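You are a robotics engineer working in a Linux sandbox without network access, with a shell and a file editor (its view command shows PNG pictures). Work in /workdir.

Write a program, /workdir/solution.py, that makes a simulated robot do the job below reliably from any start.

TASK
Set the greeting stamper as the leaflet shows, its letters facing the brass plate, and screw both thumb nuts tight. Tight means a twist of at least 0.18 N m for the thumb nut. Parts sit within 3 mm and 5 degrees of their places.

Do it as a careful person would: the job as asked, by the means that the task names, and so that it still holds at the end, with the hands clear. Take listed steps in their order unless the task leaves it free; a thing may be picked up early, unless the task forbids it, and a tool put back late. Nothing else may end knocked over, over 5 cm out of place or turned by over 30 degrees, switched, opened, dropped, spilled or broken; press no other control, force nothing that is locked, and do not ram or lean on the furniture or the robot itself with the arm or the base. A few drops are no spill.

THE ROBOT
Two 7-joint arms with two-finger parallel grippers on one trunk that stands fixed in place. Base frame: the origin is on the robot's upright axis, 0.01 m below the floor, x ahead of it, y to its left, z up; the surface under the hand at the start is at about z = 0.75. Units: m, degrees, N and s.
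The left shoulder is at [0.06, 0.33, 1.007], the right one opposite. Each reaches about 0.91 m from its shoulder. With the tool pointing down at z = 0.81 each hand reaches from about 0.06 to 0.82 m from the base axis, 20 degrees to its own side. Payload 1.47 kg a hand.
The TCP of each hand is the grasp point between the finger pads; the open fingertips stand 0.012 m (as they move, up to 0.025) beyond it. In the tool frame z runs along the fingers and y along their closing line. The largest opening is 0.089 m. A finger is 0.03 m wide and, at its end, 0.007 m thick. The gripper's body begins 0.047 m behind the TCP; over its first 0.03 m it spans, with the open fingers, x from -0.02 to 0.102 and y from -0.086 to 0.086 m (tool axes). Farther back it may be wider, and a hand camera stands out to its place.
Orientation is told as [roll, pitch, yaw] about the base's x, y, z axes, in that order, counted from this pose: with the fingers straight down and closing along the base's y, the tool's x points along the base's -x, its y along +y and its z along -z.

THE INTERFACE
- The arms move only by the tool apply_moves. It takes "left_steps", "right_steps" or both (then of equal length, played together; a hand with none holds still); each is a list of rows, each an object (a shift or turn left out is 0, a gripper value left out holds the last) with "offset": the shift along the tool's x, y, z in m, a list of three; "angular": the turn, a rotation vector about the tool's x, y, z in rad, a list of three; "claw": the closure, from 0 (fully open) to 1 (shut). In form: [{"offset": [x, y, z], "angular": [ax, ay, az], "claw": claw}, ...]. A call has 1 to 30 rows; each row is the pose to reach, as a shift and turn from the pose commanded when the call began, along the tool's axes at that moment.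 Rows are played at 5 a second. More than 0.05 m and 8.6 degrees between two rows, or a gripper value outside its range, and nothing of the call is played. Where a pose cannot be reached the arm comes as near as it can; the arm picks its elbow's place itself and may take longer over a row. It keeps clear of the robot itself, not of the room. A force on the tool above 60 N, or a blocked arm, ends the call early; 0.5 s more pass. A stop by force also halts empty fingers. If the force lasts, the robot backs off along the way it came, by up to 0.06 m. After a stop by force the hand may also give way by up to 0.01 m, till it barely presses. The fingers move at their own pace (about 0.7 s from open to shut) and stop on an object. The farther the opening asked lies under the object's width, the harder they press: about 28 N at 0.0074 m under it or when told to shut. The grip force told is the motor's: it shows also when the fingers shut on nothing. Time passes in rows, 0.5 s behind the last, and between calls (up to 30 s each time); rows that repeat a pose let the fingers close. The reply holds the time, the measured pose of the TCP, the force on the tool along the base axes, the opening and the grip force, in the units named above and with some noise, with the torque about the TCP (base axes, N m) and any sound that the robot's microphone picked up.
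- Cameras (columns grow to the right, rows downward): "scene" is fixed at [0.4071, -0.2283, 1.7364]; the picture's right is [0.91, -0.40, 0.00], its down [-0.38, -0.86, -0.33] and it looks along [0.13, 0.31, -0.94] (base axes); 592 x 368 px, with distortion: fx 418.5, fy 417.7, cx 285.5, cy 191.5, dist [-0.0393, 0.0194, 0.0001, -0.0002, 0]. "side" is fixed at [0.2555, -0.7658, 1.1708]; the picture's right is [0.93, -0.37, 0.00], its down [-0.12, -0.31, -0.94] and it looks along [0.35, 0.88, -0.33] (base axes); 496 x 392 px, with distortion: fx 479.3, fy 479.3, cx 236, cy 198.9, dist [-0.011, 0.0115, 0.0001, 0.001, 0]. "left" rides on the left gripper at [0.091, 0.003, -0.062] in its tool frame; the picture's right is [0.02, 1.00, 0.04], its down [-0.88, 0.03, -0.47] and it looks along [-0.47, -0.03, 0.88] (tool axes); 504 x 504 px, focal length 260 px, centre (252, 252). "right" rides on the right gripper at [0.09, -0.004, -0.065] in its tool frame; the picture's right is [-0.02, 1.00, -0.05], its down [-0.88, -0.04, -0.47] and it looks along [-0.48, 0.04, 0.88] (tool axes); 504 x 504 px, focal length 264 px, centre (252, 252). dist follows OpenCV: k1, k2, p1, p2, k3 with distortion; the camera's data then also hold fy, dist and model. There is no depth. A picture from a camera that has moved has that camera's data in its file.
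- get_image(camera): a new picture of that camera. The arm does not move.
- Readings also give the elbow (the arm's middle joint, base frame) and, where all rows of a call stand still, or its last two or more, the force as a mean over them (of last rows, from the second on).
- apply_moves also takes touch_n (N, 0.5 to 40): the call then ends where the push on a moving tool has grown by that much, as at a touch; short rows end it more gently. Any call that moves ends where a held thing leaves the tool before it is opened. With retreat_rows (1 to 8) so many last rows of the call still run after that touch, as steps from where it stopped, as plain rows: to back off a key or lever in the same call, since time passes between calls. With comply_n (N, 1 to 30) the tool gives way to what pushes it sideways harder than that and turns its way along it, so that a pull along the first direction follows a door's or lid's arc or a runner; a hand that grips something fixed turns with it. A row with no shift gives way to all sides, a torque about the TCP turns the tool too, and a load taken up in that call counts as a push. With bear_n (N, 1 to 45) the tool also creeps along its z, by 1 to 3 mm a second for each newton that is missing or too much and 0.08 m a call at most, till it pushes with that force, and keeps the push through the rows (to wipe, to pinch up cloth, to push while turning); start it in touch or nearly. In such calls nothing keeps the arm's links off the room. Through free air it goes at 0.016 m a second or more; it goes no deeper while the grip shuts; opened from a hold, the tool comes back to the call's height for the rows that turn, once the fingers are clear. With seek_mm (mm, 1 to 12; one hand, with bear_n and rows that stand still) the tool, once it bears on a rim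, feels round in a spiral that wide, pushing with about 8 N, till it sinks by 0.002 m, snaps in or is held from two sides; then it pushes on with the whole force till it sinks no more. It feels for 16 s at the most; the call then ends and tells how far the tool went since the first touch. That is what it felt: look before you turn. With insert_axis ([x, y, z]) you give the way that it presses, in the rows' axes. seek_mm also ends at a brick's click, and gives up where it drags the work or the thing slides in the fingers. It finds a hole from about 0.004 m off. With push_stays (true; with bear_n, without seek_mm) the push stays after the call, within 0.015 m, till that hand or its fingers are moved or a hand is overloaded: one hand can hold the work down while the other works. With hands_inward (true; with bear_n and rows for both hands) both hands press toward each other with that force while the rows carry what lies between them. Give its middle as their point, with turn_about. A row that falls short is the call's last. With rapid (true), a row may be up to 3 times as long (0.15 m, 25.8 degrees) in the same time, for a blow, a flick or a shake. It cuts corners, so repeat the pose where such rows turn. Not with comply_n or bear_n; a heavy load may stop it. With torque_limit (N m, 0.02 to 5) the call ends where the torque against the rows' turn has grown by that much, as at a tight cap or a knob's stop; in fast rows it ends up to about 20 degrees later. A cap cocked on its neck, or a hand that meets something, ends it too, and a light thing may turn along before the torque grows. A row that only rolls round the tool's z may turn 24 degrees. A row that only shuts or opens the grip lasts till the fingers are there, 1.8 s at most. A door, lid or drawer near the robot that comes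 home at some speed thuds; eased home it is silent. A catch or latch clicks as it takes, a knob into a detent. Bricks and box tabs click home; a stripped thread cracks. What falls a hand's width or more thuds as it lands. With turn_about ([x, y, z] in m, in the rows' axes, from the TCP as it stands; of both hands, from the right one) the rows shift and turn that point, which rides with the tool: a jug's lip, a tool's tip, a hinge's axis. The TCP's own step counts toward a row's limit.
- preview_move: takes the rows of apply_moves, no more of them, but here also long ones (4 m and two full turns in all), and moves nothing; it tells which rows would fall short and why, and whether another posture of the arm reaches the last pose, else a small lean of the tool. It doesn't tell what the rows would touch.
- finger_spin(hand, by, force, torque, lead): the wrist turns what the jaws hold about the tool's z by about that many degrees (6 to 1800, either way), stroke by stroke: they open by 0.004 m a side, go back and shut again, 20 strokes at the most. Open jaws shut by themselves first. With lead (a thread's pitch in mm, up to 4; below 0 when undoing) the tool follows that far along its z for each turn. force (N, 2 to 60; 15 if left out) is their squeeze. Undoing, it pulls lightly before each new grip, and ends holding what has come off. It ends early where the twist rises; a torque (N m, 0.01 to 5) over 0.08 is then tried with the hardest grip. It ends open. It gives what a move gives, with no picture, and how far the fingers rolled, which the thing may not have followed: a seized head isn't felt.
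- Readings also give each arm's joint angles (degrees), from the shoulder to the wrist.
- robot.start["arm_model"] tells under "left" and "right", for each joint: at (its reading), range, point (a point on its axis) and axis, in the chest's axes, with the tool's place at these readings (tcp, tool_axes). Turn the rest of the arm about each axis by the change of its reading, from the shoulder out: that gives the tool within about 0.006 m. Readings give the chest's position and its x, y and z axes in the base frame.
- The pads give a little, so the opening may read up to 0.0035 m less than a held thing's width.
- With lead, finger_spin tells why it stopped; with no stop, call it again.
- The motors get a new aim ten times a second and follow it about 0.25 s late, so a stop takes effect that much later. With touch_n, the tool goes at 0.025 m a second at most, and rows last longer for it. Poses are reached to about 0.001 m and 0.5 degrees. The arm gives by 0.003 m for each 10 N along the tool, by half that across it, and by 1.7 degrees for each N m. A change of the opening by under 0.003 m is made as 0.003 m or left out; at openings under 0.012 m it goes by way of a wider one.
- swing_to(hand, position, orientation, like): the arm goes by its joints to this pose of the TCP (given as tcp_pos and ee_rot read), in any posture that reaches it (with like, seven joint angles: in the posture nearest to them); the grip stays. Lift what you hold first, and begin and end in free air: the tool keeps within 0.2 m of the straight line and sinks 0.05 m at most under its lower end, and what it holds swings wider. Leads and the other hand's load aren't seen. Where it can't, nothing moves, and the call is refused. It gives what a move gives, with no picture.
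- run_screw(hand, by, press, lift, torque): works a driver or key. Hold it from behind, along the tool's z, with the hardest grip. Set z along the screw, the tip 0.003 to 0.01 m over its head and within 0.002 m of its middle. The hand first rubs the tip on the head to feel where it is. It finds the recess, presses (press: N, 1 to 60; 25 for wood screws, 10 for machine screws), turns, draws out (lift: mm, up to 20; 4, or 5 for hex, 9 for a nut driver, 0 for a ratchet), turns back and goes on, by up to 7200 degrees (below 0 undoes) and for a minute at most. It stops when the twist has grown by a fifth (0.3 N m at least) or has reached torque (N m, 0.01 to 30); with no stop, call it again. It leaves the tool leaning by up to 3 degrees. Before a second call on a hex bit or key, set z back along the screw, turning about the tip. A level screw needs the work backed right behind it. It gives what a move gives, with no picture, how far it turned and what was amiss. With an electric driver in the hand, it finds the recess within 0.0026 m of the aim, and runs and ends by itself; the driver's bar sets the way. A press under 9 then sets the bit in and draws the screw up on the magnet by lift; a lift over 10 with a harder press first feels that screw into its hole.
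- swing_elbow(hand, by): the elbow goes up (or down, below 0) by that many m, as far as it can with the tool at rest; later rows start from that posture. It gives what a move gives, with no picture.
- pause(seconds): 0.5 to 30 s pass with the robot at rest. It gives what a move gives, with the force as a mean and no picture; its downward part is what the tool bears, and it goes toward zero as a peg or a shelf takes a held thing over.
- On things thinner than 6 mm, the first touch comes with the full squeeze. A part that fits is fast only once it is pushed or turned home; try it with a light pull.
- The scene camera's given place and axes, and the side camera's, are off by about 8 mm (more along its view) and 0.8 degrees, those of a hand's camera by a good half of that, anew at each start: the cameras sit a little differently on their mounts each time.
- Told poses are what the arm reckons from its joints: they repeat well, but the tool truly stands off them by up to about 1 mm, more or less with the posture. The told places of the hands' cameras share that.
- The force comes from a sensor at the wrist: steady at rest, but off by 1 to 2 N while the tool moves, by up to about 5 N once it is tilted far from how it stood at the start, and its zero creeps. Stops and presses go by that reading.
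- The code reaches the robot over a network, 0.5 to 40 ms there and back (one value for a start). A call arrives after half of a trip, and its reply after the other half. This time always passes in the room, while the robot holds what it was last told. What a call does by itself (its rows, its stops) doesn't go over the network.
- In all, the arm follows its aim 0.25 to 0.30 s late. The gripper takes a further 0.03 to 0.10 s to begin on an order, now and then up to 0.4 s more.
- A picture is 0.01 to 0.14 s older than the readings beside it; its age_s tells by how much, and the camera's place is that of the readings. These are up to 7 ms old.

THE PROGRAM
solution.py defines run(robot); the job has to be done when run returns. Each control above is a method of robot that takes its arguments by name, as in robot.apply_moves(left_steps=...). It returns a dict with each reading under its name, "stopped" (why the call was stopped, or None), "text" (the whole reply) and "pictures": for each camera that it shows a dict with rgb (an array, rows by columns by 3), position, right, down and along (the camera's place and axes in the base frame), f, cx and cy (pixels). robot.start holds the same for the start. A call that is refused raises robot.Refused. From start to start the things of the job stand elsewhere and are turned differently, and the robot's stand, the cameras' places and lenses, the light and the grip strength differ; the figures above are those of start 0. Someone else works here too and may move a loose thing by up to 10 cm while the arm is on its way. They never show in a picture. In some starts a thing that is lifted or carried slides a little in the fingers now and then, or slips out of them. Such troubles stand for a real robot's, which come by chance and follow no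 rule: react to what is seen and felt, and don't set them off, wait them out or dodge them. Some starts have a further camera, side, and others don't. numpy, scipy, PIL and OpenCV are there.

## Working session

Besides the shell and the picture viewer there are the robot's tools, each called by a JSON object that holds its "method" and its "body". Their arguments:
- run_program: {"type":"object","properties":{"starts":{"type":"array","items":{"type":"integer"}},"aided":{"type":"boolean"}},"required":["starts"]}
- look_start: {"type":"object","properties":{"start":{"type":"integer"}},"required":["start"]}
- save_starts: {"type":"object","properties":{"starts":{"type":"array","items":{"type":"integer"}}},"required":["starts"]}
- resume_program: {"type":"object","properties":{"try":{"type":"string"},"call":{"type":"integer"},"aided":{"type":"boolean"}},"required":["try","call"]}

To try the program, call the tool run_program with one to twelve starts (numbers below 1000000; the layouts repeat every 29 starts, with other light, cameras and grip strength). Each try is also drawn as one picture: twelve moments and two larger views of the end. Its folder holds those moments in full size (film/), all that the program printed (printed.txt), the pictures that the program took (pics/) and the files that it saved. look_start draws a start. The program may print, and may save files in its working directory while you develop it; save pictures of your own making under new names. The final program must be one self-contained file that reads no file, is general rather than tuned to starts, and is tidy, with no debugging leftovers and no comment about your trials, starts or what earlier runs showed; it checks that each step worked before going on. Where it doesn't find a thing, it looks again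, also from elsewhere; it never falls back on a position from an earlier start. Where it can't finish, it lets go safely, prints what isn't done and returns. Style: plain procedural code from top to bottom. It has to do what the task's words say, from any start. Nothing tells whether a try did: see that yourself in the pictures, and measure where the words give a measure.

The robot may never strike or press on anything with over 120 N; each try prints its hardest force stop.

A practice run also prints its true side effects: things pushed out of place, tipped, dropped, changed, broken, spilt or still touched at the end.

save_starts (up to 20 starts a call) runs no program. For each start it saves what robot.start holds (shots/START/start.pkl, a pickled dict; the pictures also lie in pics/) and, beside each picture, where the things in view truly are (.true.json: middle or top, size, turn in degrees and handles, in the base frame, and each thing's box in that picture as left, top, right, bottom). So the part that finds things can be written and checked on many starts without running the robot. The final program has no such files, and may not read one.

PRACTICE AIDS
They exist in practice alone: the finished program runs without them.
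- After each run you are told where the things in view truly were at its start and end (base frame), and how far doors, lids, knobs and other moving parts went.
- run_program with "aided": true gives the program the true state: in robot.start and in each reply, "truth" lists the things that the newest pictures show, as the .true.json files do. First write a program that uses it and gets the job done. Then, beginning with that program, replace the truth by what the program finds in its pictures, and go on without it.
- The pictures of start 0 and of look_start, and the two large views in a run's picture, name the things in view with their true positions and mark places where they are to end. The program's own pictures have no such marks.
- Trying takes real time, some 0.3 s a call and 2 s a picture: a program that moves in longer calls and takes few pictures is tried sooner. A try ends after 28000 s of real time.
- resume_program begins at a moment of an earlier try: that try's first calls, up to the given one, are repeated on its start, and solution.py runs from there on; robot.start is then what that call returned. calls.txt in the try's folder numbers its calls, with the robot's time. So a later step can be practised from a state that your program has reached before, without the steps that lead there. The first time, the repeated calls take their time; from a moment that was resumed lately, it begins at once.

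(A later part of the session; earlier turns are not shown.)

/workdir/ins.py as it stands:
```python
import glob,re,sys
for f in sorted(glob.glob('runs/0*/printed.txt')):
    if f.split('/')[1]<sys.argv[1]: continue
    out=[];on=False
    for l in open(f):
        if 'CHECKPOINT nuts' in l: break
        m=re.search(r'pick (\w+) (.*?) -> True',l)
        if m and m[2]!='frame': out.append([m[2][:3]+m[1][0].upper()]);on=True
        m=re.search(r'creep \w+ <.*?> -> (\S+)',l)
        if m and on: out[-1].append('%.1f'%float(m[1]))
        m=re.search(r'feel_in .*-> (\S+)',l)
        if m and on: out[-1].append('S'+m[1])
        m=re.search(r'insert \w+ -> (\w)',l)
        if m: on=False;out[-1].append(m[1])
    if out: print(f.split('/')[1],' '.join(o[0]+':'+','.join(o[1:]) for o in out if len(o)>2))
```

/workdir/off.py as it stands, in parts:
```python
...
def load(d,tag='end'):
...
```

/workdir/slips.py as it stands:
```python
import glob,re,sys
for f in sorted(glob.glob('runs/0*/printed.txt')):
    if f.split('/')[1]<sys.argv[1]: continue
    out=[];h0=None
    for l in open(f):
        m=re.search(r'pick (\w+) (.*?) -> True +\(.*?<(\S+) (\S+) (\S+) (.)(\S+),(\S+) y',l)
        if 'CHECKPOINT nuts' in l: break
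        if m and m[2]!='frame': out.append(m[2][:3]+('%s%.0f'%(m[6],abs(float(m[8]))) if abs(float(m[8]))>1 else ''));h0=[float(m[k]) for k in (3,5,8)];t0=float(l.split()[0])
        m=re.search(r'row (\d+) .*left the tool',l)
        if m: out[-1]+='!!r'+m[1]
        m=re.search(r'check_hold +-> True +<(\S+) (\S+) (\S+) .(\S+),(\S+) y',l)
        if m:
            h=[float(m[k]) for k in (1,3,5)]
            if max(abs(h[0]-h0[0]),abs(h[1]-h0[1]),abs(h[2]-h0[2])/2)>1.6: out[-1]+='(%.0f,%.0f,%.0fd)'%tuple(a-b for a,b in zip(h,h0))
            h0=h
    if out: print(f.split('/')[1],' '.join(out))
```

{"method": "run_program", "body": {"starts": [15,12,26,10,16,20], "aided": true}}

```text
start 15: the program ran to its end; ended at 1473 s after 810 calls; force stops 0; side effects: none; picture: runs/035_start15/film.png
truly, at the start (base frame, m): stamper frame middle [0.596, -0.113, 0.761], turned -95.0 degrees; red type block middle [0.438, -0.277, 0.742], turned 26.0 degrees; orange type block middle [0.506, 0.185, 0.752], turned 133.0 degrees; green type block middle [0.591, 0.131, 0.752], turned -36.0 degrees; blue type block middle [0.498, -0.109, 0.752], turned 78.0 degrees; purple type block middle [0.509, -0.219, 0.752], turned 170.0 degrees; stamper cover middle [0.728, 0.058, 0.764], turned 104.0 degrees; thumb nut middle [0.709, -0.08, 0.744], turned 81.0 degrees; thumb nut middle [0.711, -0.386, 0.744], turned 1.0 degrees; stamper parts board middle [0.627, -0.1, 0.735], turned -91.0 degrees
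truly, at the end (base frame, m): stamper frame middle [0.6, -0.001, 0.761], turned -90.0 degrees; red type block middle [0.6, 0.045, 0.754], turned -90.0 degrees; orange type block middle [0.6, 0.023, 0.754], turned -90.0 degrees; green type block middle [0.6, 0.0, 0.754], turned -90.0 degrees; blue type block middle [0.599, -0.023, 0.753], turned -90.0 degrees; purple type block middle [0.599, -0.046, 0.753], turned -90.0 degrees; stamper cover middle [0.6, 0.0, 0.795], turned 90.0 degrees; thumb nut middle [0.6, 0.074, 0.784], turned -15.0 degrees; thumb nut middle [0.599, -0.075, 0.784], turned -6.0 degrees; painted t-shirt middle [0.608, 0.471, 0.763], its own corners (two of the hem, then the upper outer ends) [[0.687, 0.473, 0.733], [0.614, 0.467, 0.733], [0.562, 0.571, 0.733], [0.66, 0.392, 0.733]], the middle of its top edge [0.525, 0.496, 0.737], 20% lying open
 w43.7
1105   fit_part (view103) second nut -> (<599.7 -74.5 782.7 ^-0.0,-0.0 y-89.9> 0.75)  
1111   creep right <599.7 -74.5 812.4 v-0.0,-0.0 y-144.6> -> 0.60  <599.2 -74.4 812.1 v0.0,0.1 y-144.5>[-0.2, 0.0, 0.1]
1112  pick right second nut -> True  (second nut <0.5 0.1 29.6 v-0.0,0.0 y-54.7>) w24.4
~2 ~3 ~3 ~1 ~3 ~1 ~3 ~3 ~2 ~2 ~2 ~3 ~1 ~3 ~3 ~2 ~2 ~1 ~2 ~0 ~2 ~2 ~2 ~2 ~3 ~7 ~10 ~21 ~19 ~23 ~16 ~21 ~14 ~20 ~21 ~17 ~22 ~19 ~24 ~16 ~19 ~25 ~17 ~22 ~18 ~18 ~27 ~13 ~23 ~30 1275  spin_nut right second nut 7.65 -> 0.30  
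1293 screw_down second nut 7.65 -> 0.30  
1302   fit_part (view104) frame -> (<598.6 -0.2 737.4 ^-0.0,-0.0 y-89.9> 0.84)  
1308   creep right <598.9 -89.0 769.2 v45.0,0.1 y-89.9> -> 0.68  <599.5 -89.1 769.0 v45.0,-0.0 y-90.2>[-1.0, -1.1, -0.2]
1309  pick right frame -> True  (frame <40.6 -0.4 85.3 v-0.0,-45.0 y0.0>) w43.7
1318   fit_part (view105) first nut -> (<600.1 73.3 778.6 ^0.0,-0.0 y-89.9> 0.93)  
1323   creep left <600.1 73.3 808.3 v0.0,-0.0 y-65.4> -> 0.64  <600.0 72.9 807.9 v0.1,0.3 y-65.5>[-0.2, 0.7, 0.4]
1324  pick left first nut -> True  (first nut <0.1 0.1 29.5 v-0.0,0.0 y24.4>) w24.7
~5 ~5 ~6 ~6 ~6 ~6 ~6 ~9 ~8 ~9 ~8 ~8 ~9 ~10 ~9 ~8 ~9 ~9 ~12 ~15 ~27 ~22 ~24 ~25 ~16 ~21 ~28 1384  spin_nut left first nut 4.07 -> 0.28  
1402 screw_down first nut 4.07 -> 0.28  
1412   fit_part (view106) frame -> (<600.1 0.6 737.7 ^0.0,0.0 y-90.0> 0.96)  
1417   creep left <600.2 89.4 769.5 v-45.0,0.0 y90.0> -> 0.43  <600.0 89.0 769.4 v-45.1,-0.1 y90.0>[-0.1, 1.0, 0.4]
1419  pick left frame -> True  (frame <39.8 0.4 85.1 v0.0,-45.0 y180.0>) w43.7
1424   fit_part (view107) second nut -> (<599.5 -74.3 777.8 ^0.0,-0.0 y-90.0> 0.75)  
1430   creep right <599.5 -74.3 807.5 v0.0,-0.0 y-144.6> -> 0.61  <599.1 -74.0 807.8 v0.1,-0.0 y-144.6>[-0.3, -0.6, -0.3]
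1431  pick right second nut -> True  (second nut <0.1 -0.0 30.3 v-0.0,0.0 y-54.6>) w24.7
~30 1437  spin_nut right second nut 3.00 -> 0.29  
1453 screw_down second nut 3.00 -> 0.29  
1459  fit_part (view108) frame -> (<600.0 0.4 738.5 ^-0.0,0.0 y-90.2> 0.86)  
1459  fit_part (view108) first nut -> (<600.3 74.3 778.0 ^0.1,0.1 y-90.2> 0.84)  
1459 is_seated first nut <-74.2 0.0 40.1 ^-0.0,0.0 y0.0> -> True  
1469  fit_part (view109) frame -> (<599.2 -0.1 738.2 ^0.0,0.0 y-90.3> 0.93)  
1469  fit_part (view109) second nut -> (<598.8 -74.5 778.0 ^0.1,0.1 y-90.3> 0.75)  
1469 is_seated second nut <74.2 0.0 40.1 ^-0.0,0.0 y0.0> -> True  
The stamper is set. The nuts bore 0.28 and 0.30 N m.
CHECKPOINT end 1472.8

start 12: the program ran to its end; ended at 1458 s after 829 calls; force stops 0; side effects: none; picture: runs/035_start12/film.png
truly, at the start (base frame, m): stamper frame middle [0.664, 0.066, 0.774], turned 71.0 degrees; red type block middle [0.544, -0.186, 0.764], turned 32.0 degrees; purple type block middle [0.506, 0.216, 0.757], turned -109.0 degrees; green type block middle [0.768, 0.205, 0.764], turned -92.0 degrees; blue type block middle [0.51, 0.045, 0.757], turned -76.0 degrees; orange type block middle [0.568, -0.256, 0.764], turned 90.0 degrees; stamper cover middle [0.765, -0.042, 0.777], turned -41.0 degrees; thumb nut middle [0.656, -0.159, 0.755], turned 89.0 degrees; thumb nut middle [0.647, -0.259, 0.755], turned -166.0 degrees; stamper parts board middle [0.692, -0.005, 0.746], turned -90.0 degrees
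truly, at the end (base frame, m): stamper frame middle [0.599, -0.001, 0.774], turned 90.0 degrees; red type block middle [0.599, -0.05, 0.766], turned 90.0 degrees; purple type block middle [0.599, -0.025, 0.766], turned 90.0 degrees; green type block middle [0.599, 0.0, 0.766], turned 90.0 degrees; blue type block middle [0.599, 0.024, 0.766], turned 90.0 degrees; orange type block middle [0.599, 0.049, 0.766], turned 89.0 degrees; stamper cover middle [0.599, 0.0, 0.81], turned -90.0 degrees; thumb nut middle [0.599, 0.08, 0.798], turned -122.0 degrees; thumb nut middle [0.598, -0.081, 0.798], turned -110.0 degrees; painted t-shirt middle [0.645, 0.565, 0.774], its own corners (two of the hem, then the upper outer ends) [[0.724, 0.57, 0.744], [0.652, 0.561, 0.744], [0.596, 0.663, 0.744], [0.701, 0.489, 0.744]], the middle of its top edge [0.561, 0.587, 0.748], 20% lying open
45.0> -> 0.22  <599.1 -80.5 828.5 v0.1,-0.1 y-145.1>[-0.5, 0.3, -0.8]
1022  pick right second nut -> True  (second nut <-0.2 -0.0 30.2 v-0.0,0.0 y125.1>) w26.9
~0 ~-1 ~-1 ~-1 ~-1 ~-1 ~-1 ~-1 ~-2 ~0 ~-2 ~-1 ~-1 ~0 ~0 ~-1 ~-1 ~-1 ~-1 ~-3 ~-1 ~-1 ~-1 ~-3 ~-2 ~-1 ~-1 ~-2 ~-1 ~0 ~0 ~-1 ~-1 ~-1 ~-1 ~-1 ~-1 ~-2 ~-2 ~-1 ~0 ~-1 ~0 ~-1 ~-1 ~-1 ~-1 ~2 ~9 ~15 ~13 ~17 ~7 ~15 ~17 ~18 ~18 ~8 ~19 ~25 ~15 ~18 ~15 ~17 ~17 ~12 ~21 ~17 ~15 ~19 ~12 ~23 ~9 ~14 ~21 ~7 ~19 ~20 ~9 ~23 1252  spin_nut right second nut 8.78 -> 0.26  
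1267 screw_down second nut 8.78 -> 0.26  
1278   fit_part (view90) frame -> (<598.8 -1.0 749.7 ^0.0,0.0 y90.0> 0.84)  
1283   creep right <598.8 -94.8 781.2 v45.0,0.0 y-90.0> -> 0.35  <598.5 -94.9 781.0 v45.0,-0.1 y-90.1>[1.6, -2.6, -1.1]
1284  pick right frame -> True  (frame <44.2 -0.3 88.7 v0.0,-45.0 y180.0>) w47.3
1293   fit_part (view91) first nut -> (<599.3 79.3 793.1 ^0.0,-0.0 y90.0> 0.92)  
1299   creep left <599.3 79.3 823.0 v0.0,-0.0 y-65.0> -> 0.90  <599.5 80.2 823.2 v-0.1,0.0 y-65.1>[-0.5, 0.2, -0.3]
1300  pick left first nut -> True  (first nut <0.5 0.1 30.1 v-0.0,0.0 y-155.0>) w26.0
~3 ~4 ~4 ~3 ~3 ~4 ~4 ~2 ~3 ~4 ~4 ~5 ~5 ~5 ~5 ~6 ~6 ~7 ~7 ~9 ~7 ~8 ~8 ~7 ~12 ~12 ~14 ~12 ~17 ~18 ~23 ~24 ~23 ~21 ~28 1366  spin_nut left first nut 3.42 -> 0.28  
1384 screw_down first nut 3.42 -> 0.28  
1394   fit_part (view92) frame -> (<599.1 1.9 749.7 ^0.0,0.0 y89.8> 0.83)  
1399   creep left <599.5 95.6 781.2 v-45.0,0.2 y89.8> -> 0.27  <599.5 95.4 781.0 v-44.9,-0.0 y89.9>[0.1, 0.3, -0.4]
1401  pick left frame -> True  (frame <44.0 0.4 88.2 v-0.0,-45.0 y0.0>) w47.3
1407   fit_part (view93) second nut -> (<599.0 -80.3 792.7 ^0.0,0.0 y89.8> 0.77)  
1412   creep right <599.0 -80.3 822.6 v0.0,0.0 y-144.9> -> 0.54  <598.9 -80.8 822.6 v0.0,0.1 y-144.8>[-0.1, 0.0, -0.8]
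1414  pick right second nut -> True  (second nut <0.5 0.1 29.9 v-0.0,0.0 y125.3>) w26.4
~11 ~27 1421  spin_nut right second nut 3.00 -> 0.28  
1436 screw_down second nut 3.00 -> 0.28  
1442  fit_part (view94) frame -> (<599.3 0.8 749.8 ^-0.0,0.0 y89.7> 0.78)  
1442  fit_part (view94) first nut -> (<599.7 80.0 793.3 ^0.1,-0.1 y89.7> 0.71)  
1442 is_seated first nut <79.6 0.0 43.0 ^-0.0,0.0 y0.0> -> True  
1453  fit_part (view95) frame -> (<599.5 -0.4 749.6 ^-0.0,0.0 y89.7> 0.77)  
1453  fit_part (view95) second nut -> (<599.2 -80.5 792.8 ^0.1,0.1 y89.7> 0.77)  
1453 is_seated second nut <-79.6 0.0 43.0 ^-0.0,0.0 y0.0> -> True  
The stamper is set. The nuts bore 0.28 and 0.28 N m.
CHECKPOINT end 1457.6

start 26: the program ran to its end; ended at 1417 s after 778 calls; force stops 0; side effects: none; picture: runs/035_start26/film.png
truly, at the start (base frame, m): stamper frame middle [0.637, 0.137, 0.763], turned -55.0 degrees; red type block middle [0.59, 0.319, 0.754], turned -144.0 degrees; purple type block middle [0.67, -0.218, 0.754], turned -149.0 degrees; green type block middle [0.603, -0.063, 0.754], turned -70.0 degrees; blue type block middle [0.527, 0.087, 0.751], turned 141.0 degrees; orange type block middle [0.528, 0.317, 0.754], turned 96.0 degrees; stamper cover middle [0.767, 0.361, 0.766], turned 94.0 degrees; thumb nut middle [0.762, -0.024, 0.746], turned -89.0 degrees; thumb nut middle [0.84, -0.131, 0.746], turned -47.0 degrees; stamper parts board middle [0.694, 0.112, 0.737], turned -78.0 degrees; painted t-shirt middle [0.533, 0.661, 0.766], its own corners (two of the hem, then the upper outer ends) [[0.609, 0.682, 0.735], [0.54, 0.658, 0.735], [0.464, 0.747, 0.735], [0.602, 0.597, 0.735]], the middle of its top edge [0.446, 0.665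, 0.739], 20% lying open
truly, at the end (base frame, m): stamper frame middle [0.632, 0.0, 0.763], turned -90.0 degrees; red type block middle [0.632, 0.046, 0.755], turned -90.0 degrees; purple type block middle [0.632, 0.023, 0.755], turned -90.0 degrees; green type block middle [0.632, 0.001, 0.755], turned -90.0 degrees; blue type block middle [0.632, -0.022, 0.755], turned -90.0 degrees; orange type block middle [0.632, -0.045, 0.755], turned -90.0 degrees; stamper cover middle [0.632, 0.001, 0.796], turned 90.0 degrees; thumb nut middle [0.633, 0.074, 0.786], turned -135.0 degrees; thumb nut middle [0.632, -0.074, 0.786], turned 149.0 degrees; painted t-shirt middle [0.533, 0.661, 0.766], its own corners (two of the hem, then the upper outer ends) [[0.609, 0.682, 0.735], [0.54, 0.658, 0.735], [0.464, 0.747, 0.735], [0.602, 0.597, 0.735]], the middle of its top edge [0.446, 0.665, 0.739], 20% lying open
.0>) w43.5
1045   fit_part (view92) second nut -> (<635.0 74.6 784.5 ^0.0,-0.0 y-90.3> 0.76)  
1051   creep left <635.0 74.6 814.2 v0.0,-0.0 y-64.0> -> 0.71  <634.7 74.8 814.8 v0.1,0.2 y-64.0>[1.3, 0.6, 0.5]
1052  pick left second nut -> True  (second nut <-0.7 0.1 30.2 v-0.0,0.0 y26.3>) w24.5
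~3 ~1 ~1 ~0 ~1 ~1 ~0 ~1 ~0 ~1 ~0 ~3 ~2 ~2 ~-1 ~1 ~1 ~1 ~0 ~1 ~1 ~1 ~2 ~1 ~3 ~0 ~2 ~1 ~-2 ~0 ~-2 ~3 ~0 ~2 ~2 ~1 ~0 ~1 ~-2 ~0 ~0 ~1 ~3 ~1 ~2 ~7 ~11 ~17 ~27 ~23 ~25 ~23 ~24 ~27 ~18 ~24 ~21 ~21 ~20 ~24 ~28 ~22 ~25 ~24 ~19 ~31 1233  spin_nut left second nut 7.18 -> 0.31  
1253 screw_down second nut 7.18 -> 0.31  
1263   fit_part (view93) frame -> (<634.9 1.6 740.6 ^0.0,-0.0 y-89.9> 0.75)  
1268   creep left <634.7 90.1 772.4 v-45.0,-0.1 y90.1> -> 0.36  <634.8 90.2 772.7 v-45.0,0.2 y89.9>[0.8, 0.4, 0.0]
1270  pick left frame -> True  (frame <40.1 0.3 85.6 v0.0,-45.0 y180.0>) w43.5
1275   fit_part (view94) first nut -> (<633.6 -73.0 781.4 ^0.0,-0.0 y-89.9> 0.82)  
1281   creep right <633.6 -73.0 811.1 v0.0,-0.0 y-145.9> -> 0.54  <633.7 -72.5 811.3 v0.1,-0.2 y-145.8>[0.2, 0.2, 0.6]
1282  pick right first nut -> True  (first nut <-0.2 -0.1 30.1 v-0.0,0.0 y-56.0>) w24.5
~5 ~5 ~8 ~7 ~8 ~6 ~6 ~7 ~13 ~13 ~10 ~11 ~17 ~23 ~17 ~28 1322  spin_nut right first nut 3.92 -> 0.29  
1340 screw_down first nut 3.92 -> 0.29  
1350   fit_part (view95) frame -> (<632.9 0.2 740.5 ^0.0,-0.0 y-90.1> 0.76)  
1355   creep right <632.8 -88.3 772.3 v45.0,-0.1 y-90.1> -> 0.92  <632.4 -88.0 771.5 v45.3,-0.2 y-90.2>[0.3, 0.0, 0.6]
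1356  pick right frame -> True  (frame <40.4 -0.2 84.6 v-0.0,-45.0 y0.0>) w43.5
1365   fit_part (view96) second nut -> (<633.9 74.6 780.4 ^0.0,0.0 y-90.1> 0.79)  
1370   creep left <633.9 74.6 810.1 v0.0,0.0 y-64.1> -> 0.25  <633.7 74.5 810.3 v0.1,0.3 y-64.2>[0.7, 0.5, 0.4]
1372  pick left second nut -> True  (second nut <-0.3 0.1 29.9 v-0.0,0.0 y26.0>) w24.5
~20 ~25 ~37 1381  spin_nut left second nut 3.00 -> 0.38  
1399 screw_down second nut 3.00 -> 0.38  
1404  fit_part (view97) frame -> (<632.3 1.0 740.3 ^-0.0,-0.0 y-90.5> 0.79)  
1404  fit_part (view97) first nut -> (<631.6 -73.2 780.9 ^-0.0,0.0 y-90.5> 0.76)  
1404 is_seated first nut <73.9 0.0 39.9 ^-0.0,0.0 y0.0> -> True  
1413  fit_part (view98) frame -> (<633.1 1.1 740.5 ^-0.0,-0.0 y-90.1> 0.79)  
1413  fit_part (view98) second nut -> (<633.3 74.7 781.0 ^0.1,0.1 y-90.1> 0.68)  
1413 is_seated second nut <-73.9 0.0 39.9 ^-0.0,0.0 y0.0> -> True  
The stamper is set. The nuts bore 0.29 and 0.38 N m.
CHECKPOINT end 1417.4

start 10: the program ran to its end; ended at 1353 s after 779 calls; force stops 0; side effects: none; picture: runs/035_start10/film.png
truly, at the start (base frame, m): stamper frame middle [0.673, -0.045, 0.773], turned -29.0 degrees; red type block middle [0.71, 0.323, 0.763], turned -78.0 degrees; purple type block middle [0.613, 0.221, 0.763], turned 5.0 degrees; green type block middle [0.552, -0.051, 0.763], turned 73.0 degrees; blue type block middle [0.496, 0.03, 0.758], turned 29.0 degrees; orange type block middle [0.497, -0.162, 0.758], turned -89.0 degrees; stamper cover middle [0.739, 0.182, 0.776], turned -57.0 degrees; thumb nut middle [0.664, 0.057, 0.755], turned -85.0 degrees; thumb nut middle [0.759, -0.239, 0.755], turned 59.0 degrees; stamper parts board middle [0.678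, 0.056, 0.746], turned -83.0 degrees
truly, at the end (base frame, m): stamper frame middle [0.601, 0.001, 0.773], turned -90.0 degrees; red type block middle [0.601, 0.048, 0.765], turned -90.0 degrees; purple type block middle [0.601, 0.025, 0.765], turned -90.0 degrees; green type block middle [0.601, 0.002, 0.765], turned -90.0 degrees; blue type block middle [0.601, -0.021, 0.765], turned -90.0 degrees; orange type block middle [0.601, -0.045, 0.765], turned -90.0 degrees; stamper cover middle [0.601, 0.002, 0.807], turned 90.0 degrees; thumb nut middle [0.601, 0.077, 0.795], turned -45.0 degrees; thumb nut middle [0.601, -0.074, 0.795], turned -114.0 degrees; painted t-shirt middle [0.567, 0.618, 0.775], its own corners (two of the hem, then the upper outer ends) [[0.645, 0.632, 0.744], [0.575, 0.615, 0.744], [0.507, 0.709, 0.744], [0.631, 0.548, 0.744]], the middle of its top edge [0.482, 0.63, 0.748], 20% lying open
.3 -0.0 30.7 v-0.0,0.0 y-54.2>) w24.8
~4 ~3 ~4 ~3 ~4 ~3 ~5 ~4 ~3 ~3 ~5 ~4 ~5 ~4 ~4 ~4 ~4 ~4 ~3 ~4 ~3 ~4 ~4 ~4 ~4 ~7 ~12 ~21 ~16 ~20 ~15 ~26 ~22 ~15 ~19 ~16 ~22 ~15 ~16 ~26 ~6 ~18 ~22 ~14 ~20 ~15 ~19 ~25 ~13 ~20 ~17 ~19 ~21 ~18 ~18 ~24 ~16 ~21 ~17 ~19 1052  spin_nut right second nut 7.80 -> 0.24  
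1069 screw_down second nut 7.80 -> 0.24  
1078   fit_part (view77) frame -> (<600.8 -0.3 750.3 ^0.0,-0.0 y-90.2> 0.74)  
1084   creep right <600.5 -89.8 782.0 v45.0,-0.1 y-90.2> -> 0.37  <600.6 -90.1 781.9 v45.0,-0.2 y-90.5>[-0.1, -0.3, 1.0]
1086  pick right frame -> True  (frame <41.0 -0.2 86.1 v-0.0,-45.0 y0.0>) w44.5
1094   fit_part (view78) first nut -> (<600.5 77.2 791.3 ^0.0,0.0 y-90.2> 0.91)  
1100   creep left <600.5 77.2 821.0 v0.0,0.0 y-65.3> -> 0.96  <600.2 77.8 820.3 v-0.1,0.0 y-65.5>[0.1, 0.6, 0.5]
1101  pick left first nut -> True  (first nut <-0.1 0.1 30.0 v-0.0,0.0 y24.9>) w25.2
~0 ~1 ~2 ~2 ~2 ~2 ~2 ~2 ~3 ~4 ~7 ~6 ~3 ~3 ~5 ~6 ~6 ~6 ~7 ~11 ~9 ~11 ~10 ~12 ~25 ~9 ~18 ~22 ~12 ~21 ~20 ~16 ~22 ~10 ~11 ~27 ~8 ~16 ~25 ~7 ~19 ~18 ~12 ~22 ~12 ~12 ~25 ~9 ~16 ~21 ~11 ~16 ~20 ~14 ~23 ~14 1206  spin_nut left first nut 3.62 -> 0.27  
1224 screw_down first nut 3.62 -> 0.27  
1234   fit_part (view79) frame -> (<600.6 2.7 750.3 ^0.0,-0.0 y-90.2> 0.90)  
1240   creep left <600.9 92.1 782.1 v-45.0,0.2 y89.8> -> 0.55  <600.5 91.8 781.9 v-44.7,0.5 y89.6>[2.3, 0.6, 0.4]
1241  pick left frame -> True  (frame <41.1 -0.3 85.3 v0.0,-45.0 y180.0>) w44.5
1246   fit_part (view80) second nut -> (<601.8 -74.3 790.8 ^0.0,-0.0 y-90.2> 0.80)  
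1252   creep right <601.8 -74.3 820.5 v0.0,-0.0 y-144.5> -> 0.93  <602.4 -73.6 820.2 v-0.1,0.1 y-144.5>[0.2, -0.4, 0.4]
1254  pick right second nut -> True  (second nut <-0.8 -0.0 29.5 v-0.0,0.0 y-54.3>) w24.8
~19 ~22 ~10 ~20 ~17 ~19 ~23 ~14 ~16 ~16 ~16 ~15 ~25 ~10 ~22 ~18 ~18 ~24 ~13 ~21 ~16 ~15 ~21 ~24 ~10 ~21 ~19 ~15 ~20 ~13 ~20 ~13 ~15 1314  spin_nut right second nut 3.00 -> 0.24  
1334 screw_down second nut 3.00 -> 0.24  
1340  fit_part (view81) frame -> (<600.3 2.4 750.1 ^-0.0,0.0 y-90.0> 0.79)  
1340  fit_part (view81) first nut -> (<600.3 77.1 789.9 ^0.1,0.1 y-90.0> 0.76)  
1340 is_seated first nut <-74.9 0.0 40.4 ^-0.0,0.0 y0.0> -> True  
1349  fit_part (view82) frame -> (<601.2 0.7 749.9 ^0.0,0.0 y-90.0> 0.85)  
1349  fit_part (view82) second nut -> (<601.2 -74.3 790.0 ^0.1,0.2 y-90.0> 0.76)  
1349 is_seated second nut <74.9 0.0 40.4 ^-0.0,0.0 y0.0> -> True  
The stamper is set. The nuts bore 0.27 and 0.24 N m.
CHECKPOINT end 1352.7

start 16: the program ran to its end; ended at 1328 s after 769 calls; force stops 0; side effects: none; picture: runs/035_start16/film.png
truly, at the start (base frame, m): stamper frame middle [0.59, 0.154, 0.763], turned 112.0 degrees; red type block middle [0.682, 0.414, 0.753], turned -14.0 degrees; orange type block middle [0.457, 0.053, 0.743], turned 13.0 degrees; green type block middle [0.518, 0.138, 0.753], turned 155.0 degrees; purple type block middle [0.528, -0.186, 0.753], turned 11.0 degrees; blue type block middle [0.572, 0.421, 0.753], turned -41.0 degrees; stamper cover middle [0.684, 0.212, 0.766], turned 93.0 degrees; thumb nut middle [0.755, -0.017, 0.744], turned 52.0 degrees; thumb nut middle [0.628, -0.126, 0.744], turned -10.0 degrees; stamper parts board middle [0.645, 0.158, 0.735], turned -90.0 degrees
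truly, at the end (base frame, m): stamper frame middle [0.599, -0.001, 0.763], turned 91.0 degrees; red type block middle [0.6, -0.05, 0.755], turned 91.0 degrees; orange type block middle [0.599, -0.026, 0.755], turned 91.0 degrees; green type block middle [0.6, -0.001, 0.755], turned 91.0 degrees; purple type block middle [0.599, 0.023, 0.755], turned 91.0 degrees; blue type block middle [0.598, 0.048, 0.755], turned 91.0 degrees; stamper cover middle [0.599, -0.002, 0.799], turned 91.0 degrees; thumb nut middle [0.598, 0.078, 0.787], turned -65.0 degrees; thumb nut middle [0.6, -0.08, 0.787], turned -80.0 degrees; stamper parts board middle [0.645, 0.158, 0.735], turned -90.0 degrees; painted t-shirt middle [0.597, 0.729, 0.764], its own corners (two of the hem, then the upper outer ends) [[0.677, 0.734, 0.734], [0.604, 0.725, 0.733], [0.548, 0.827, 0.733], [0.653, 0.652, 0.733]], the middle of its top edge [0.514, 0.751, 0.737], 20% lying open
5 v-0.1,-0.0 y-64.9>[-0.3, 0.1, 0.0]
 875  pick left second nut -> True  (second nut <-0.4 -0.1 30.4 v-0.0,0.0 y-155.4>) w26.3
~3 ~4 ~3 ~4 ~1 ~2 ~3 ~2 ~1 ~3 ~2 ~4 ~3 ~1 ~2 ~4 ~3 ~4 ~4 ~2 ~4 ~3 ~3 ~4 ~3 ~1 ~3 ~3 ~6 ~7 ~13 ~19 ~12 ~12 ~19 ~9 ~16 ~21 ~13 ~21 ~13 ~12 ~10 ~14 ~21 ~14 ~16 ~12 ~12 ~30 ~8 ~17 ~20 ~16 ~21 ~12 ~6 ~14 ~9 ~18 ~19 ~14 ~16 ~11 ~17 ~26 ~6 ~19 ~20 ~12 1077  spin_nut left second nut 7.78 -> 0.28  
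1094 screw_down second nut 7.78 -> 0.28  
1104   fit_part (view82) frame -> (<600.3 -1.1 737.9 ^0.0,0.0 y90.6> 0.83)  
1109   creep left <599.2 92.1 769.4 v-45.0,-0.5 y90.6> -> 0.80  <598.6 91.7 769.1 v-45.0,-0.4 y90.7>[-0.3, 0.1, 0.1]
1110  pick left frame -> True  (frame <43.7 -0.0 88.1 v-0.0,-45.0 y0.0>) w46.8
1116   fit_part (view83) first nut -> (<599.3 -80.3 781.6 ^0.0,-0.0 y90.6> 0.88)  
1121   creep right <599.3 -80.3 811.5 v0.0,-0.0 y-145.2> -> 0.68  <599.0 -79.9 811.1 v-0.1,0.2 y-145.2>[0.8, 0.4, 0.4]
1122  pick right first nut -> True  (first nut <0.1 -0.1 29.8 v-0.0,0.0 y124.2>) w26.3
~3 ~5 ~3 ~6 ~5 ~7 ~8 ~8 ~5 ~6 ~7 ~7 ~7 ~8 ~9 ~16 ~18 ~26 ~11 ~21 ~21 ~12 ~23 ~11 ~9 ~24 ~6 ~17 ~25 ~10 ~22 ~17 ~13 ~22 ~5 ~9 ~22 ~7 1203  spin_nut right first nut 4.05 -> 0.26  
1219 screw_down first nut 4.05 -> 0.26  
1229   fit_part (view84) frame -> (<598.4 -1.3 738.1 ^-0.0,-0.0 y90.8> 0.86)  
1234   creep right <599.6 -94.6 769.6 v45.0,0.6 y-89.2> -> 0.41  <599.6 -94.3 769.3 v44.9,0.6 y-89.1>[1.5, 1.2, 0.1]
1236  pick right frame -> True  (frame <43.7 0.1 88.0 v0.0,-45.0 y180.0>) w46.8
1245   fit_part (view85) second nut -> (<598.7 78.3 780.8 ^0.0,0.0 y90.8> 0.88)  
1250   creep left <598.7 78.3 810.7 v0.0,0.0 y-65.1> -> 0.42  <598.4 78.6 810.6 v-0.0,0.1 y-65.1>[-0.4, 0.1, 0.0]
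1252  pick left second nut -> True  (second nut <-0.5 0.1 29.9 v-0.0,0.0 y-155.9>) w26.3
~27 ~12 ~21 ~21 ~16 ~23 ~16 ~15 ~19 ~13 ~22 ~27 ~11 ~22 ~22 ~15 ~22 ~18 ~21 ~11 ~15 1291  spin_nut left second nut 3.00 -> 0.25  
1308 screw_down second nut 3.00 -> 0.25  
1313  fit_part (view86) frame -> (<598.4 -1.6 738.1 ^0.0,-0.0 y90.7> 0.92)  
1313  fit_part (view86) first nut -> (<599.3 -80.4 780.5 ^-0.1,-0.1 y90.7> 0.93)  
1313 is_seated first nut <-79.1 0.0 42.7 ^-0.0,0.0 y0.0> -> True  
1324  fit_part (view87) frame -> (<599.5 -1.4 738.5 ^0.0,0.0 y90.8> 0.80)  
1324  fit_part (view87) second nut -> (<598.4 78.2 780.8 ^0.1,0.1 y90.8> 0.88)  
1324 is_seated second nut <79.1 0.0 42.7 ^-0.0,0.0 y0.0> -> True  
The stamper is set. The nuts bore 0.26 and 0.28 N m.
CHECKPOINT end 1328.4

start 20: the program ran to its end; ended at 1329 s after 739 calls; force stops 0; side effects: none; picture: runs/035_start20/film.png
truly, at the start (base frame, m): stamper frame middle [0.584, 0.105, 0.762], turned -81.0 degrees; red type block middle [0.447, -0.049, 0.743], turned -169.0 degrees; purple type block middle [0.544, -0.213, 0.752], turned 27.0 degrees; green type block middle [0.521, 0.341, 0.752], turned 87.0 degrees; orange type block middle [0.529, 0.108, 0.752], turned -86.0 degrees; blue type block middle [0.642, 0.282, 0.752], turned 18.0 degrees; stamper cover middle [0.743, 0.112, 0.764], turned 88.0 degrees; thumb nut middle [0.69, -0.043, 0.744], turned 6.0 degrees; thumb nut middle [0.611, -0.166, 0.744], turned 67.0 degrees; stamper parts board middle [0.627, 0.083, 0.735], turned -91.0 degrees
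truly, at the end (base frame, m): stamper frame middle [0.6, 0.0, 0.762], turned -90.0 degrees; red type block middle [0.6, 0.045, 0.754], turned -90.0 degrees; purple type block middle [0.6, 0.023, 0.754], turned -90.0 degrees; green type block middle [0.6, 0.0, 0.754], turned -90.0 degrees; orange type block middle [0.6, -0.022, 0.754], turned -90.0 degrees; blue type block middle [0.6, -0.045, 0.754], turned -90.0 degrees; stamper cover middle [0.6, 0.0, 0.794], turned 90.0 degrees; thumb nut middle [0.6, 0.073, 0.784], turned -149.0 degrees; thumb nut middle [0.6, -0.073, 0.783], turned 161.0 degrees; painted t-shirt middle [0.591, 0.659, 0.764], its own corners (two of the hem, then the upper outer ends) [[0.67, 0.662, 0.734], [0.598, 0.655, 0.734], [0.543, 0.758, 0.734], [0.645, 0.581, 0.734]], the middle of its top edge [0.508, 0.682, 0.738], 20% lying open
 74.1 782.1 ^0.0,0.0 y-90.2> 0.83)  
 961   creep left <600.6 74.1 811.7 v0.0,0.0 y-65.4> -> 0.90  <601.3 73.6 811.5 v0.0,-0.1 y-65.5>[0.4, 1.2, 1.0]
 962  pick left second nut -> True  (second nut <1.0 -0.1 29.7 v-0.0,0.0 y24.8>) w24.3
~0 ~0 ~1 ~0 ~0 ~0 ~-2 ~-2 ~0 ~-1 ~0 ~0 ~-1 ~-4 ~0 ~0 ~-2 ~-1 ~-2 ~-1 ~0 ~-1 ~-1 ~-3 ~-1 ~-1 ~-2 ~0 ~-3 ~-3 ~-2 ~-2 ~-3 ~-3 ~-1 ~-1 ~-3 ~0 ~-1 ~-1 ~-1 ~0 ~0 ~1 ~0 ~-1 ~0 ~0 ~0 ~0 ~0 ~-1 ~-3 ~0 ~-1 ~0 ~1 ~0 ~-1 ~6 ~13 ~18 ~13 ~19 ~24 ~19 ~15 ~17 ~22 ~9 ~21 ~18 ~18 ~28 1148  spin_nut left second nut 6.79 -> 0.29  
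1168 screw_down second nut 6.79 -> 0.29  
1177   fit_part (view84) frame -> (<600.0 1.5 738.8 ^-0.0,-0.0 y-90.0> 0.83)  
1182   creep left <600.0 89.0 770.6 v-45.0,0.0 y90.0> -> 0.86  <600.7 88.7 771.0 v-45.0,0.2 y89.9>[0.1, 1.2, 1.7]
1184  pick left frame -> True  (frame <39.4 -0.4 84.9 v0.0,-45.0 y180.0>) w43.2
1189   fit_part (view85) first nut -> (<600.5 -72.9 778.9 ^0.0,-0.0 y-90.0> 0.83)  
1195   creep right <600.5 -72.9 808.5 v0.0,-0.0 y-144.4> -> 0.77  <600.2 -73.2 807.9 v-0.1,-0.1 y-144.5>[-1.3, 0.7, 1.0]
1196  pick right first nut -> True  (first nut <0.5 -0.1 29.8 v-0.0,0.0 y-54.4>) w24.0
~2 ~1 ~4 ~2 ~2 ~3 ~7 ~3 ~5 ~6 ~3 ~4 ~6 ~11 ~15 ~15 ~20 ~20 ~28 1232  spin_nut right first nut 3.83 -> 0.29  
1250 screw_down first nut 3.83 -> 0.29  
1260   fit_part (view86) frame -> (<600.5 -0.1 738.9 ^0.0,-0.0 y-89.7> 0.77)  
1265   creep right <601.0 -87.6 770.7 v45.0,0.3 y-89.7> -> 0.49  <600.5 -87.5 770.6 v44.8,0.3 y-89.7>[-2.8, 0.5, -1.6]
1266  pick right frame -> True  (frame <39.5 0.1 84.3 v-0.0,-45.0 y0.0>) w43.2
1275   fit_part (view87) second nut -> (<600.0 73.7 778.2 ^0.0,0.0 y-89.7> 0.77)  
1281   creep left <600.0 73.7 807.8 v0.0,0.0 y-65.5> -> 0.37  <600.1 73.4 808.0 v0.1,-0.0 y-65.5>[0.2, 1.3, 1.0]
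1282  pick left second nut -> True  (second nut <0.2 -0.1 29.7 v-0.0,0.0 y24.2>) w24.0
~23 ~16 ~14 ~29 1293  spin_nut left second nut 3.00 -> 0.30  
1310 screw_down second nut 3.00 -> 0.30  
1315  fit_part (view88) frame -> (<599.6 -0.0 738.8 ^-0.0,-0.0 y-89.9> 0.93)  
1315  fit_part (view88) first nut -> (<599.7 -73.0 778.6 ^0.1,0.2 y-89.9> 0.86)  
1315 is_seated first nut <72.9 0.0 39.4 ^-0.0,0.0 y0.0> -> True  
1325  fit_part (view89) frame -> (<600.2 0.4 737.6 ^0.0,-0.0 y-90.0> 0.73)  
1325  fit_part (view89) second nut -> (<600.2 73.2 777.1 ^0.1,0.1 y-90.0> 0.73)  
1325 is_seated second nut <-72.9 0.0 39.3 ^-0.0,0.0 y0.0> -> True  
The stamper is set. The nuts bore 0.29 and 0.30 N m.
CHECKPOINT end 1328.5
```

```bash
cd /workdir; python ins.py 035 | cut -c1-330; python slips.py 035; grep -h "feel_in\|STOP\|SOUND\|make_room" runs/035*/printed.txt | cut -c1-170; cat src/x5.py | head -50; ls runs/035_start16 runs/035_start16/film | head -50; python -c "
import json,glob
T=json.load(open(glob.glob('shots/0/pics/*scene*.true.json')[0]))
T=T if isinstance(T,list) else list(T.values())[0]
print([t for t in T if 'nut' in t['name']][:1])"
```

```text
035_start10 redL:0.9,T purL:1.5,T greR:1.0,T bluR:1.1,T oraR:1.0,T covL:1.6,T firL:1.2,T secR:1.1,T
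035_start12 redR:0.6,T purL:1.2,T greL:1.4,T bluL:1.9,T oraR:12.6,S[.003,.027,-.003],T covR:1.9,T secR:2.0,T firL:2.2,T
035_start15 redR:1.1,T oraR:2.3,T greR:11.4,S[.028,.023,-.001],T bluR:1.3,T purR:1.2,T covL:1.4,T firR:1.2,T secR:1.2,T
035_start16 redL:1.1,T oraL:1.4,T greL:1.4,T purL:0.8,T bluL:1.9,T covL:1.5,T firR:1.5,T secL:1.1,T
035_start20 redL:12.0,S[.,.033,-.001],T purR:1.8,T greL:1.4,T oraL:2.0,T bluL:1.2,T covL:1.0,T secL:1.1,T firR:0.7,T
035_start26 redL:1.3,T purL:0.9,T greL:1.0,T bluL:0.5,T oraL:0.9,T covL:1.3,T secL:1.0,T firL:0.4,T
035_start10 red pur grev8 blu ora cov fir sec
035_start12 red pur purv30 pur grev22 bluv22 blu orav22 covv20 sec fir fir
035_start15 red^90 redv45 red ora gre gre blu blu pur covv10 fir sec
035_start16 red orav38 ora gre pur blu cov fir secv20 sec
035_start20 redv30 red pur gre ora blu covv10 sec sec fir
035_start26 red pur pur gre bluv30 blu ora cov secv20 sec firv30 fir
   feel_in -> [.003,.027,-.003] 
   STOP right fell short <677.9 107.3 822.9 v21.4,-7.3 y71.2> <677.1 107.9 814.7 v21.1,-7.4 y70.9> [32.2, 56.6, 0.3, 62.7, 19.3, 44.4, 129.5]
~2 ~2 ~3 ~2 ~1 ~1 ~1 ~1 ~2 ~1 ~0    STOP left stopped in row 4 (left hand): the torque grew by the amount asked; the commanded pose is now the measured one <599.8 79.7 82
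   feel_in -> [.028,.023,-.001] 
   feel_in -> [.,.033,-.001] 
   STOP left fell short <578.2 152.4 809.4 v-0.1,0.0 y-82.4> <578.5 156.8 803.0 v-0.2,-0.2 y-81.3> [23.4, 26.7, -5.4, 110.1, 3.6, 43.1, 114.6]
_run=run;_begin=begin;_fit=fit_in;_stroke=stroke
def begin(robot):
    DEV['job']=_begin(robot);return DEV['job']
def fit_in(job,name,seat):
    checkpoint(job,name.split()[0]);return _fit(job,name,seat)
_ro=read_order
def read_order(job):
    job['order']=job.get('order') or _ro(job);return job['order']
_tn=tighten_nuts
def tighten_nuts(job):
    checkpoint(job,'nuts');return _tn(job)
def stroke(job,hand,start,goal,step,**o):
    r=_stroke(job,hand,start,goal,step,**o)
    if step<10: print('~%.0f'%(100*job['reply'][hand+'_moment'][2]),end=' ')
    return r
def run(robot):
    try: _run(robot)
    finally: checkpoint(DEV['job'],'end')
def yaw(job,hand):
    T=job['robot'].get_image(camera=hand).get('truth',[]);p=tool_pose(job,hand)[:3,3]/1000
    T=[t for t in T if t['name']=='thumb nut' and abs(t['centre'][1]-p[1])<.02]
    return (T[0]['yaw'],T[0]['centre'][2]) if T else None
def say(job,hand,tag):
    r=job['reply'];print('#',tag,r[hand+'_moment'],r[hand+'_force'],r[hand+'_finger_force'],r[hand+'_width'],yaw(job,hand))
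def exp_nut(job,hand,name,turns):
    start=job['aim'][hand]
    say(job,hand,'start')
    for mode in ('short','long slow','long fast','shut','deep'):
        if mode=='deep': start=start@shift(z=2.5)
        wind_back(job,hand,start)
        if mode=='shut': set_opening(job,hand,0)
        if mode.startswith('long'): _stroke(job,hand,start,150,5.5 if 'slow' in mode else 19)
        else:
            for a in range(15,151,15): _stroke(job,hand,start,a,5.5);print(job['reply'][hand+'_moment'][2],end=' ')
        say(job,hand,mode)
    wind_back(job,hand,start)
    job['reply']=job['robot'].finger_spin(hand=hand,by=200,force=60,torque=0.4,lead=0.1)
    print(job['reply']['text'][:600]);say(job,hand,'spin');job['aim'][hand]=tool_pose(job,hand)
    return 0

_tn2=tighten_nuts
def tighten_nuts(job):
    r=_tn2(job);globals()['spin_nut']=exp_nut
    for n in NUTS: screw_down(job,n,3)
    return r
runs/035_start16:
blue.pkl
calls.txt
cover.pkl
end.pkl
film
film.png
first.pkl
green.pkl
nuts.pkl
orange.pkl
pics
printed.txt
purple.pkl
red.pkl
second.pkl
solution.py

runs/035_start16/film:
00_0s.png
01_37s.png
02_99s.png
03_153s.png
04_217s.png
05_305s.png
06_467s.png
07_654s.png
08_810s.png
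09_949s.png
10_1168s.png
11_1328s.pngTraceback (most recent call last):
  File "<string>", line 5, in <module>
    print([t for t in T if 'nut' in t['name']][:1])
                      ^
TypeError: 'float' object is not iterable
```

```bash
cd /workdir && for r in runs/035*; do grep -B3 -A3 "fell short" $r/printed.txt | sed 's/  */ /g' | cut -c1-170; done; cat runs/029_start1/printed.txt | grep "^#\|# " | cut -c1-150 | head -14
```

```text
 595 creep right <680.8 115.7 794.1 v21.4,-7.2 y71.3> -> 12.60 <681.1 115.6 806.7 v21.4,-7.1 y71.4>[-0.2, -1.4, -0.5]
 feel_in -> [.003,.027,-.003] 
 612 insert right -> True 
 STOP right fell short <677.9 107.3 822.9 v21.4,-7.3 y71.2> <677.1 107.9 814.7 v21.1,-7.4 y70.9> [32.2, 56.6, 0.3, 62.7, 19.3, 44.4, 129.5]
 624 fit_part (view67) frame -> (<664.6 69.8 749.6 ^-0.0,0.0 y71.2> 0.85) 
 624 fit_part (view67) orange block -> (<680.4 116.1 751.4 ^0.4,0.2 y71.1> 0.96) 
 624 is_seated orange block <49.0 0.0 1.3 ^-0.0,0.0 y0.0> -> True 
 315 creep left <577.6 148.6 777.8 v-0.1,0.0 y-80.8> -> 12.04 <577.6 149.2 789.8 v-0.1,-0.0 y-80.9>[0.8, 0.1, 0.3]
 feel_in -> [.,.033,-.001] 
 333 insert left -> True 
 STOP left fell short <578.2 152.4 809.4 v-0.1,0.0 y-82.4> <578.5 156.8 803.0 v-0.2,-0.2 y-81.3> [23.4, 26.7, -5.4, 110.1, 3.6, 43.1, 114.6]
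 349 fit_part (view45) frame -> (<584.6 107.7 738.3 ^-0.0,-0.0 y-81.5> 0.83) 
 349 fit_part (view45) red block -> (<577.9 152.3 739.6 ^-0.1,-0.3 y-81.7> 0.67) 
 349 is_seated red block <-44.9 0.0 1.2 ^-0.0,0.0 y0.0> -> True 
# start [0.1, 0.01, -0.07] [-0.1, 0.1, 1.2] 27.5 0.0265 (39.0, 0.801)
0.21 0.15 0.12 0.25 0.12 0.13 0.21 0.1 0.13 0.25 # short [0.06, -0.01, 0.25] [-0.3, -0.1, 0.8] 28.1 0.0265 (37.0, 0.801)
# long slow [0.02, 0.05, 0.3] [-2.2, 0.3, 1.0] 27.8 0.0265 (36.0, 0.801)
# long fast [0.02, -0.03, 0.26] [-1.7, 0.0, 1.1] 28.0 0.0265 (35.0, 0.801)
0.21 0.05 0.18 0.26 0.09 0.16 0.29 0.06 0.19 0.27 # shut [0.05, 0.11, 0.27] [-0.2, 0.1, 0.7] 28.0 0.0265 (33.0, 0.801)
0.25 0.08 0.13 0.26 0.12 0.21 0.21 0.06 0.15 0.25 # deep [0.08, 0.04, 0.25] [-0.6, 0.5, 1.0] 28.3 0.026 (32.0, 0.802)
# spin [0.03, 0.05, 0.02] [0.4, -0.1, 0.6] 0.2 0.0396 (31.0, 0.801)
# start [0.1, -0.15, -0.06] [0.3, -0.3, 0.3] 28.2 0.0265 (32.0, 0.801)
0.17 0.15 0.11 0.17 0.14 0.06 0.16 0.12 0.07 0.18 # short [0.03, -0.04, 0.18] [-0.1, -0.5, 0.7] 27.7 0.0267 (31.0, 0.801)
# long slow [-0.03, 0.01, 0.11] [0.7, 1.4, 0.5] 28.0 0.0267 (31.0, 0.801)
# long fast [0.04, -0.03, 0.17] [0.4, 1.4, 0.5] 27.8 0.0267 (31.0, 0.801)
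0.16 0.13 0.09 0.17 0.14 0.09 0.17 0.14 0.1 0.16 # shut [0.06, -0.01, 0.16] [0.6, 1.0, 0.6] 27.4 0.0267 (31.0, 0.801)
0.17 0.11 0.09 0.15 0.08 0.09 0.18 0.11 0.1 0.14 # deep [-0.02, -0.02, 0.14] [0.6, 2.0, 0.6] 27.7 0.0265 (32.0, 0.802)
# spin [0.04, -0.08, -0.03] [-0.2, -0.2, 0.7] 0.1 0.0396 (32.0, 0.801)
```

```bash
cd /workdir && cat > solution.py <<'E'
import numpy as np
def show(robot,r,hand):
    print(r['clock'],r[hand+'_tcp_pos'],r[hand+'_ee_rot'],r[hand+'_force'],r[hand+'_width'],'| stopped:',r['stopped'],'|',' / '.join(l for l in r['text'].split('\n') if not l.startswith(('left_','right_','chest','clock','truth')) and 'allow a turn' not in l)[:300])
def run(robot):
    r=robot.pause(seconds=0.5)
    hand=min(('left','right'),key=lambda h:r[h+'_tcp_pos'][2])
    show(robot,r,hand)
    show(robot,robot.apply_moves(**{hand+'_steps':[{'offset':[0,0,0]}]*3},bear_n=8,seek_mm=3),hand)
    show(robot,robot.apply_moves(**{hand+'_steps':[{'offset':[0,0,0]}]*10},comply_n=1),hand)
    show(robot,robot.apply_moves(**{hand+'_steps':[{'offset':[0,0,0],'claw':0.5}]*5}),hand)
    show(robot,robot.apply_moves(**{hand+'_steps':[{'offset':[0,0,-0.005*k]} for k in range(7)]}),hand)
E
tail -3 runs/035_start16/calls.txt
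```

```text
767 1324.3 s get_image
768 1325.3 s apply_moves
769 1328.4 s apply_moves
```

{"method": "resume_program", "body": {"try": "029_start1", "call": 372}}

```text
start 1: the program ran to its end; ended at 624 s after 5 calls; force stops 0; side effects: the hand isn't clear of gs l; picture: runs/036_start1/film.png
truly, at the start (base frame, m): stamper frame middle [0.664, 0.001, 0.777], turned -84.0 degrees; red type block middle [0.585, -0.204, 0.767], turned -136.0 degrees; purple type block middle [0.571, 0.253, 0.767], turned 103.0 degrees; green type block middle [0.742, 0.311, 0.767], turned -160.0 degrees; orange type block middle [0.635, -0.293, 0.767], turned 172.0 degrees; blue type block middle [0.486, 0.154, 0.761], turned -80.0 degrees; stamper cover middle [0.767, 0.069, 0.78], turned 102.0 degrees; thumb nut middle [0.822, -0.127, 0.758], turned 142.0 degrees; thumb nut middle [0.662, -0.195, 0.758], turned -100.0 degrees; stamper parts board middle [0.702, 0.027, 0.749], turned -86.0 degrees
truly, at the end (base frame, m): stamper frame middle [0.667, 0.009, 0.777], turned -84.0 degrees; red type block middle [0.662, 0.058, 0.769], turned -84.0 degrees; purple type block middle [0.665, 0.033, 0.769], turned -84.0 degrees; green type block middle [0.667, 0.009, 0.769], turned -84.0 degrees; orange type block middle [0.669, -0.016, 0.769], turned -84.0 degrees; blue type block middle [0.671, -0.04, 0.769], turned -84.0 degrees; stamper cover middle [0.767, 0.069, 0.78], turned 102.0 degrees; thumb nut middle [0.822, -0.127, 0.758], turned 142.0 degrees; thumb nut middle [0.735, -0.223, 0.758], turned -101.0 degrees; stamper parts board middle [0.702, 0.028, 0.749], turned -86.0 degrees; stamper leaflet middle [0.961, 0.079, 0.878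], turned -86.0 degrees; painted t-shirt middle [0.617, 0.594, 0.778], its own corners (two of the hem, then the upper outer ends) [[0.696, 0.604, 0.747], [0.625, 0.59, 0.747], [0.561, 0.688, 0.747], [0.677, 0.521, 0.747]], the middle of its top edge [0.532, 0.61, 0.751], 20% lying open; carousel parts board middle [0.542, 0.016, 0.394], turned 94.0 degrees; carousel base middle [0.504, 0.013, 0.411], turned 94.0 degrees
599.9 [0.6719, -0.0515, 0.8062] [0.0, 0.0, -84.3] [0.3, -0.2, -0.1] 0.0288 | stopped: None | 
617.7 [0.6713, -0.0468, 0.7947] [0.2, 0.1, -84.6] [-1.4, -6.1, 9.8] 0.0288 | stopped: None | the right tool went since the first touch: [-0.0007, 0.0039, -0.0006]
620.2 [0.6717, -0.0462, 0.7946] [0.1, -0.1, -84.4] [-1.4, -5.4, 9.5] 0.0288 | stopped: None | 
622.4 [0.6715, -0.0462, 0.7947] [0.1, -0.1, -84.4] [0.1, 0.0, 0.1] 0.0448 | stopped: None | 
624.4 [0.6685, -0.0432, 0.8185] [-0.3, 0.2, -84.4] [0.2, -0.1, -0.2] 0.0448 | stopped: None |
```

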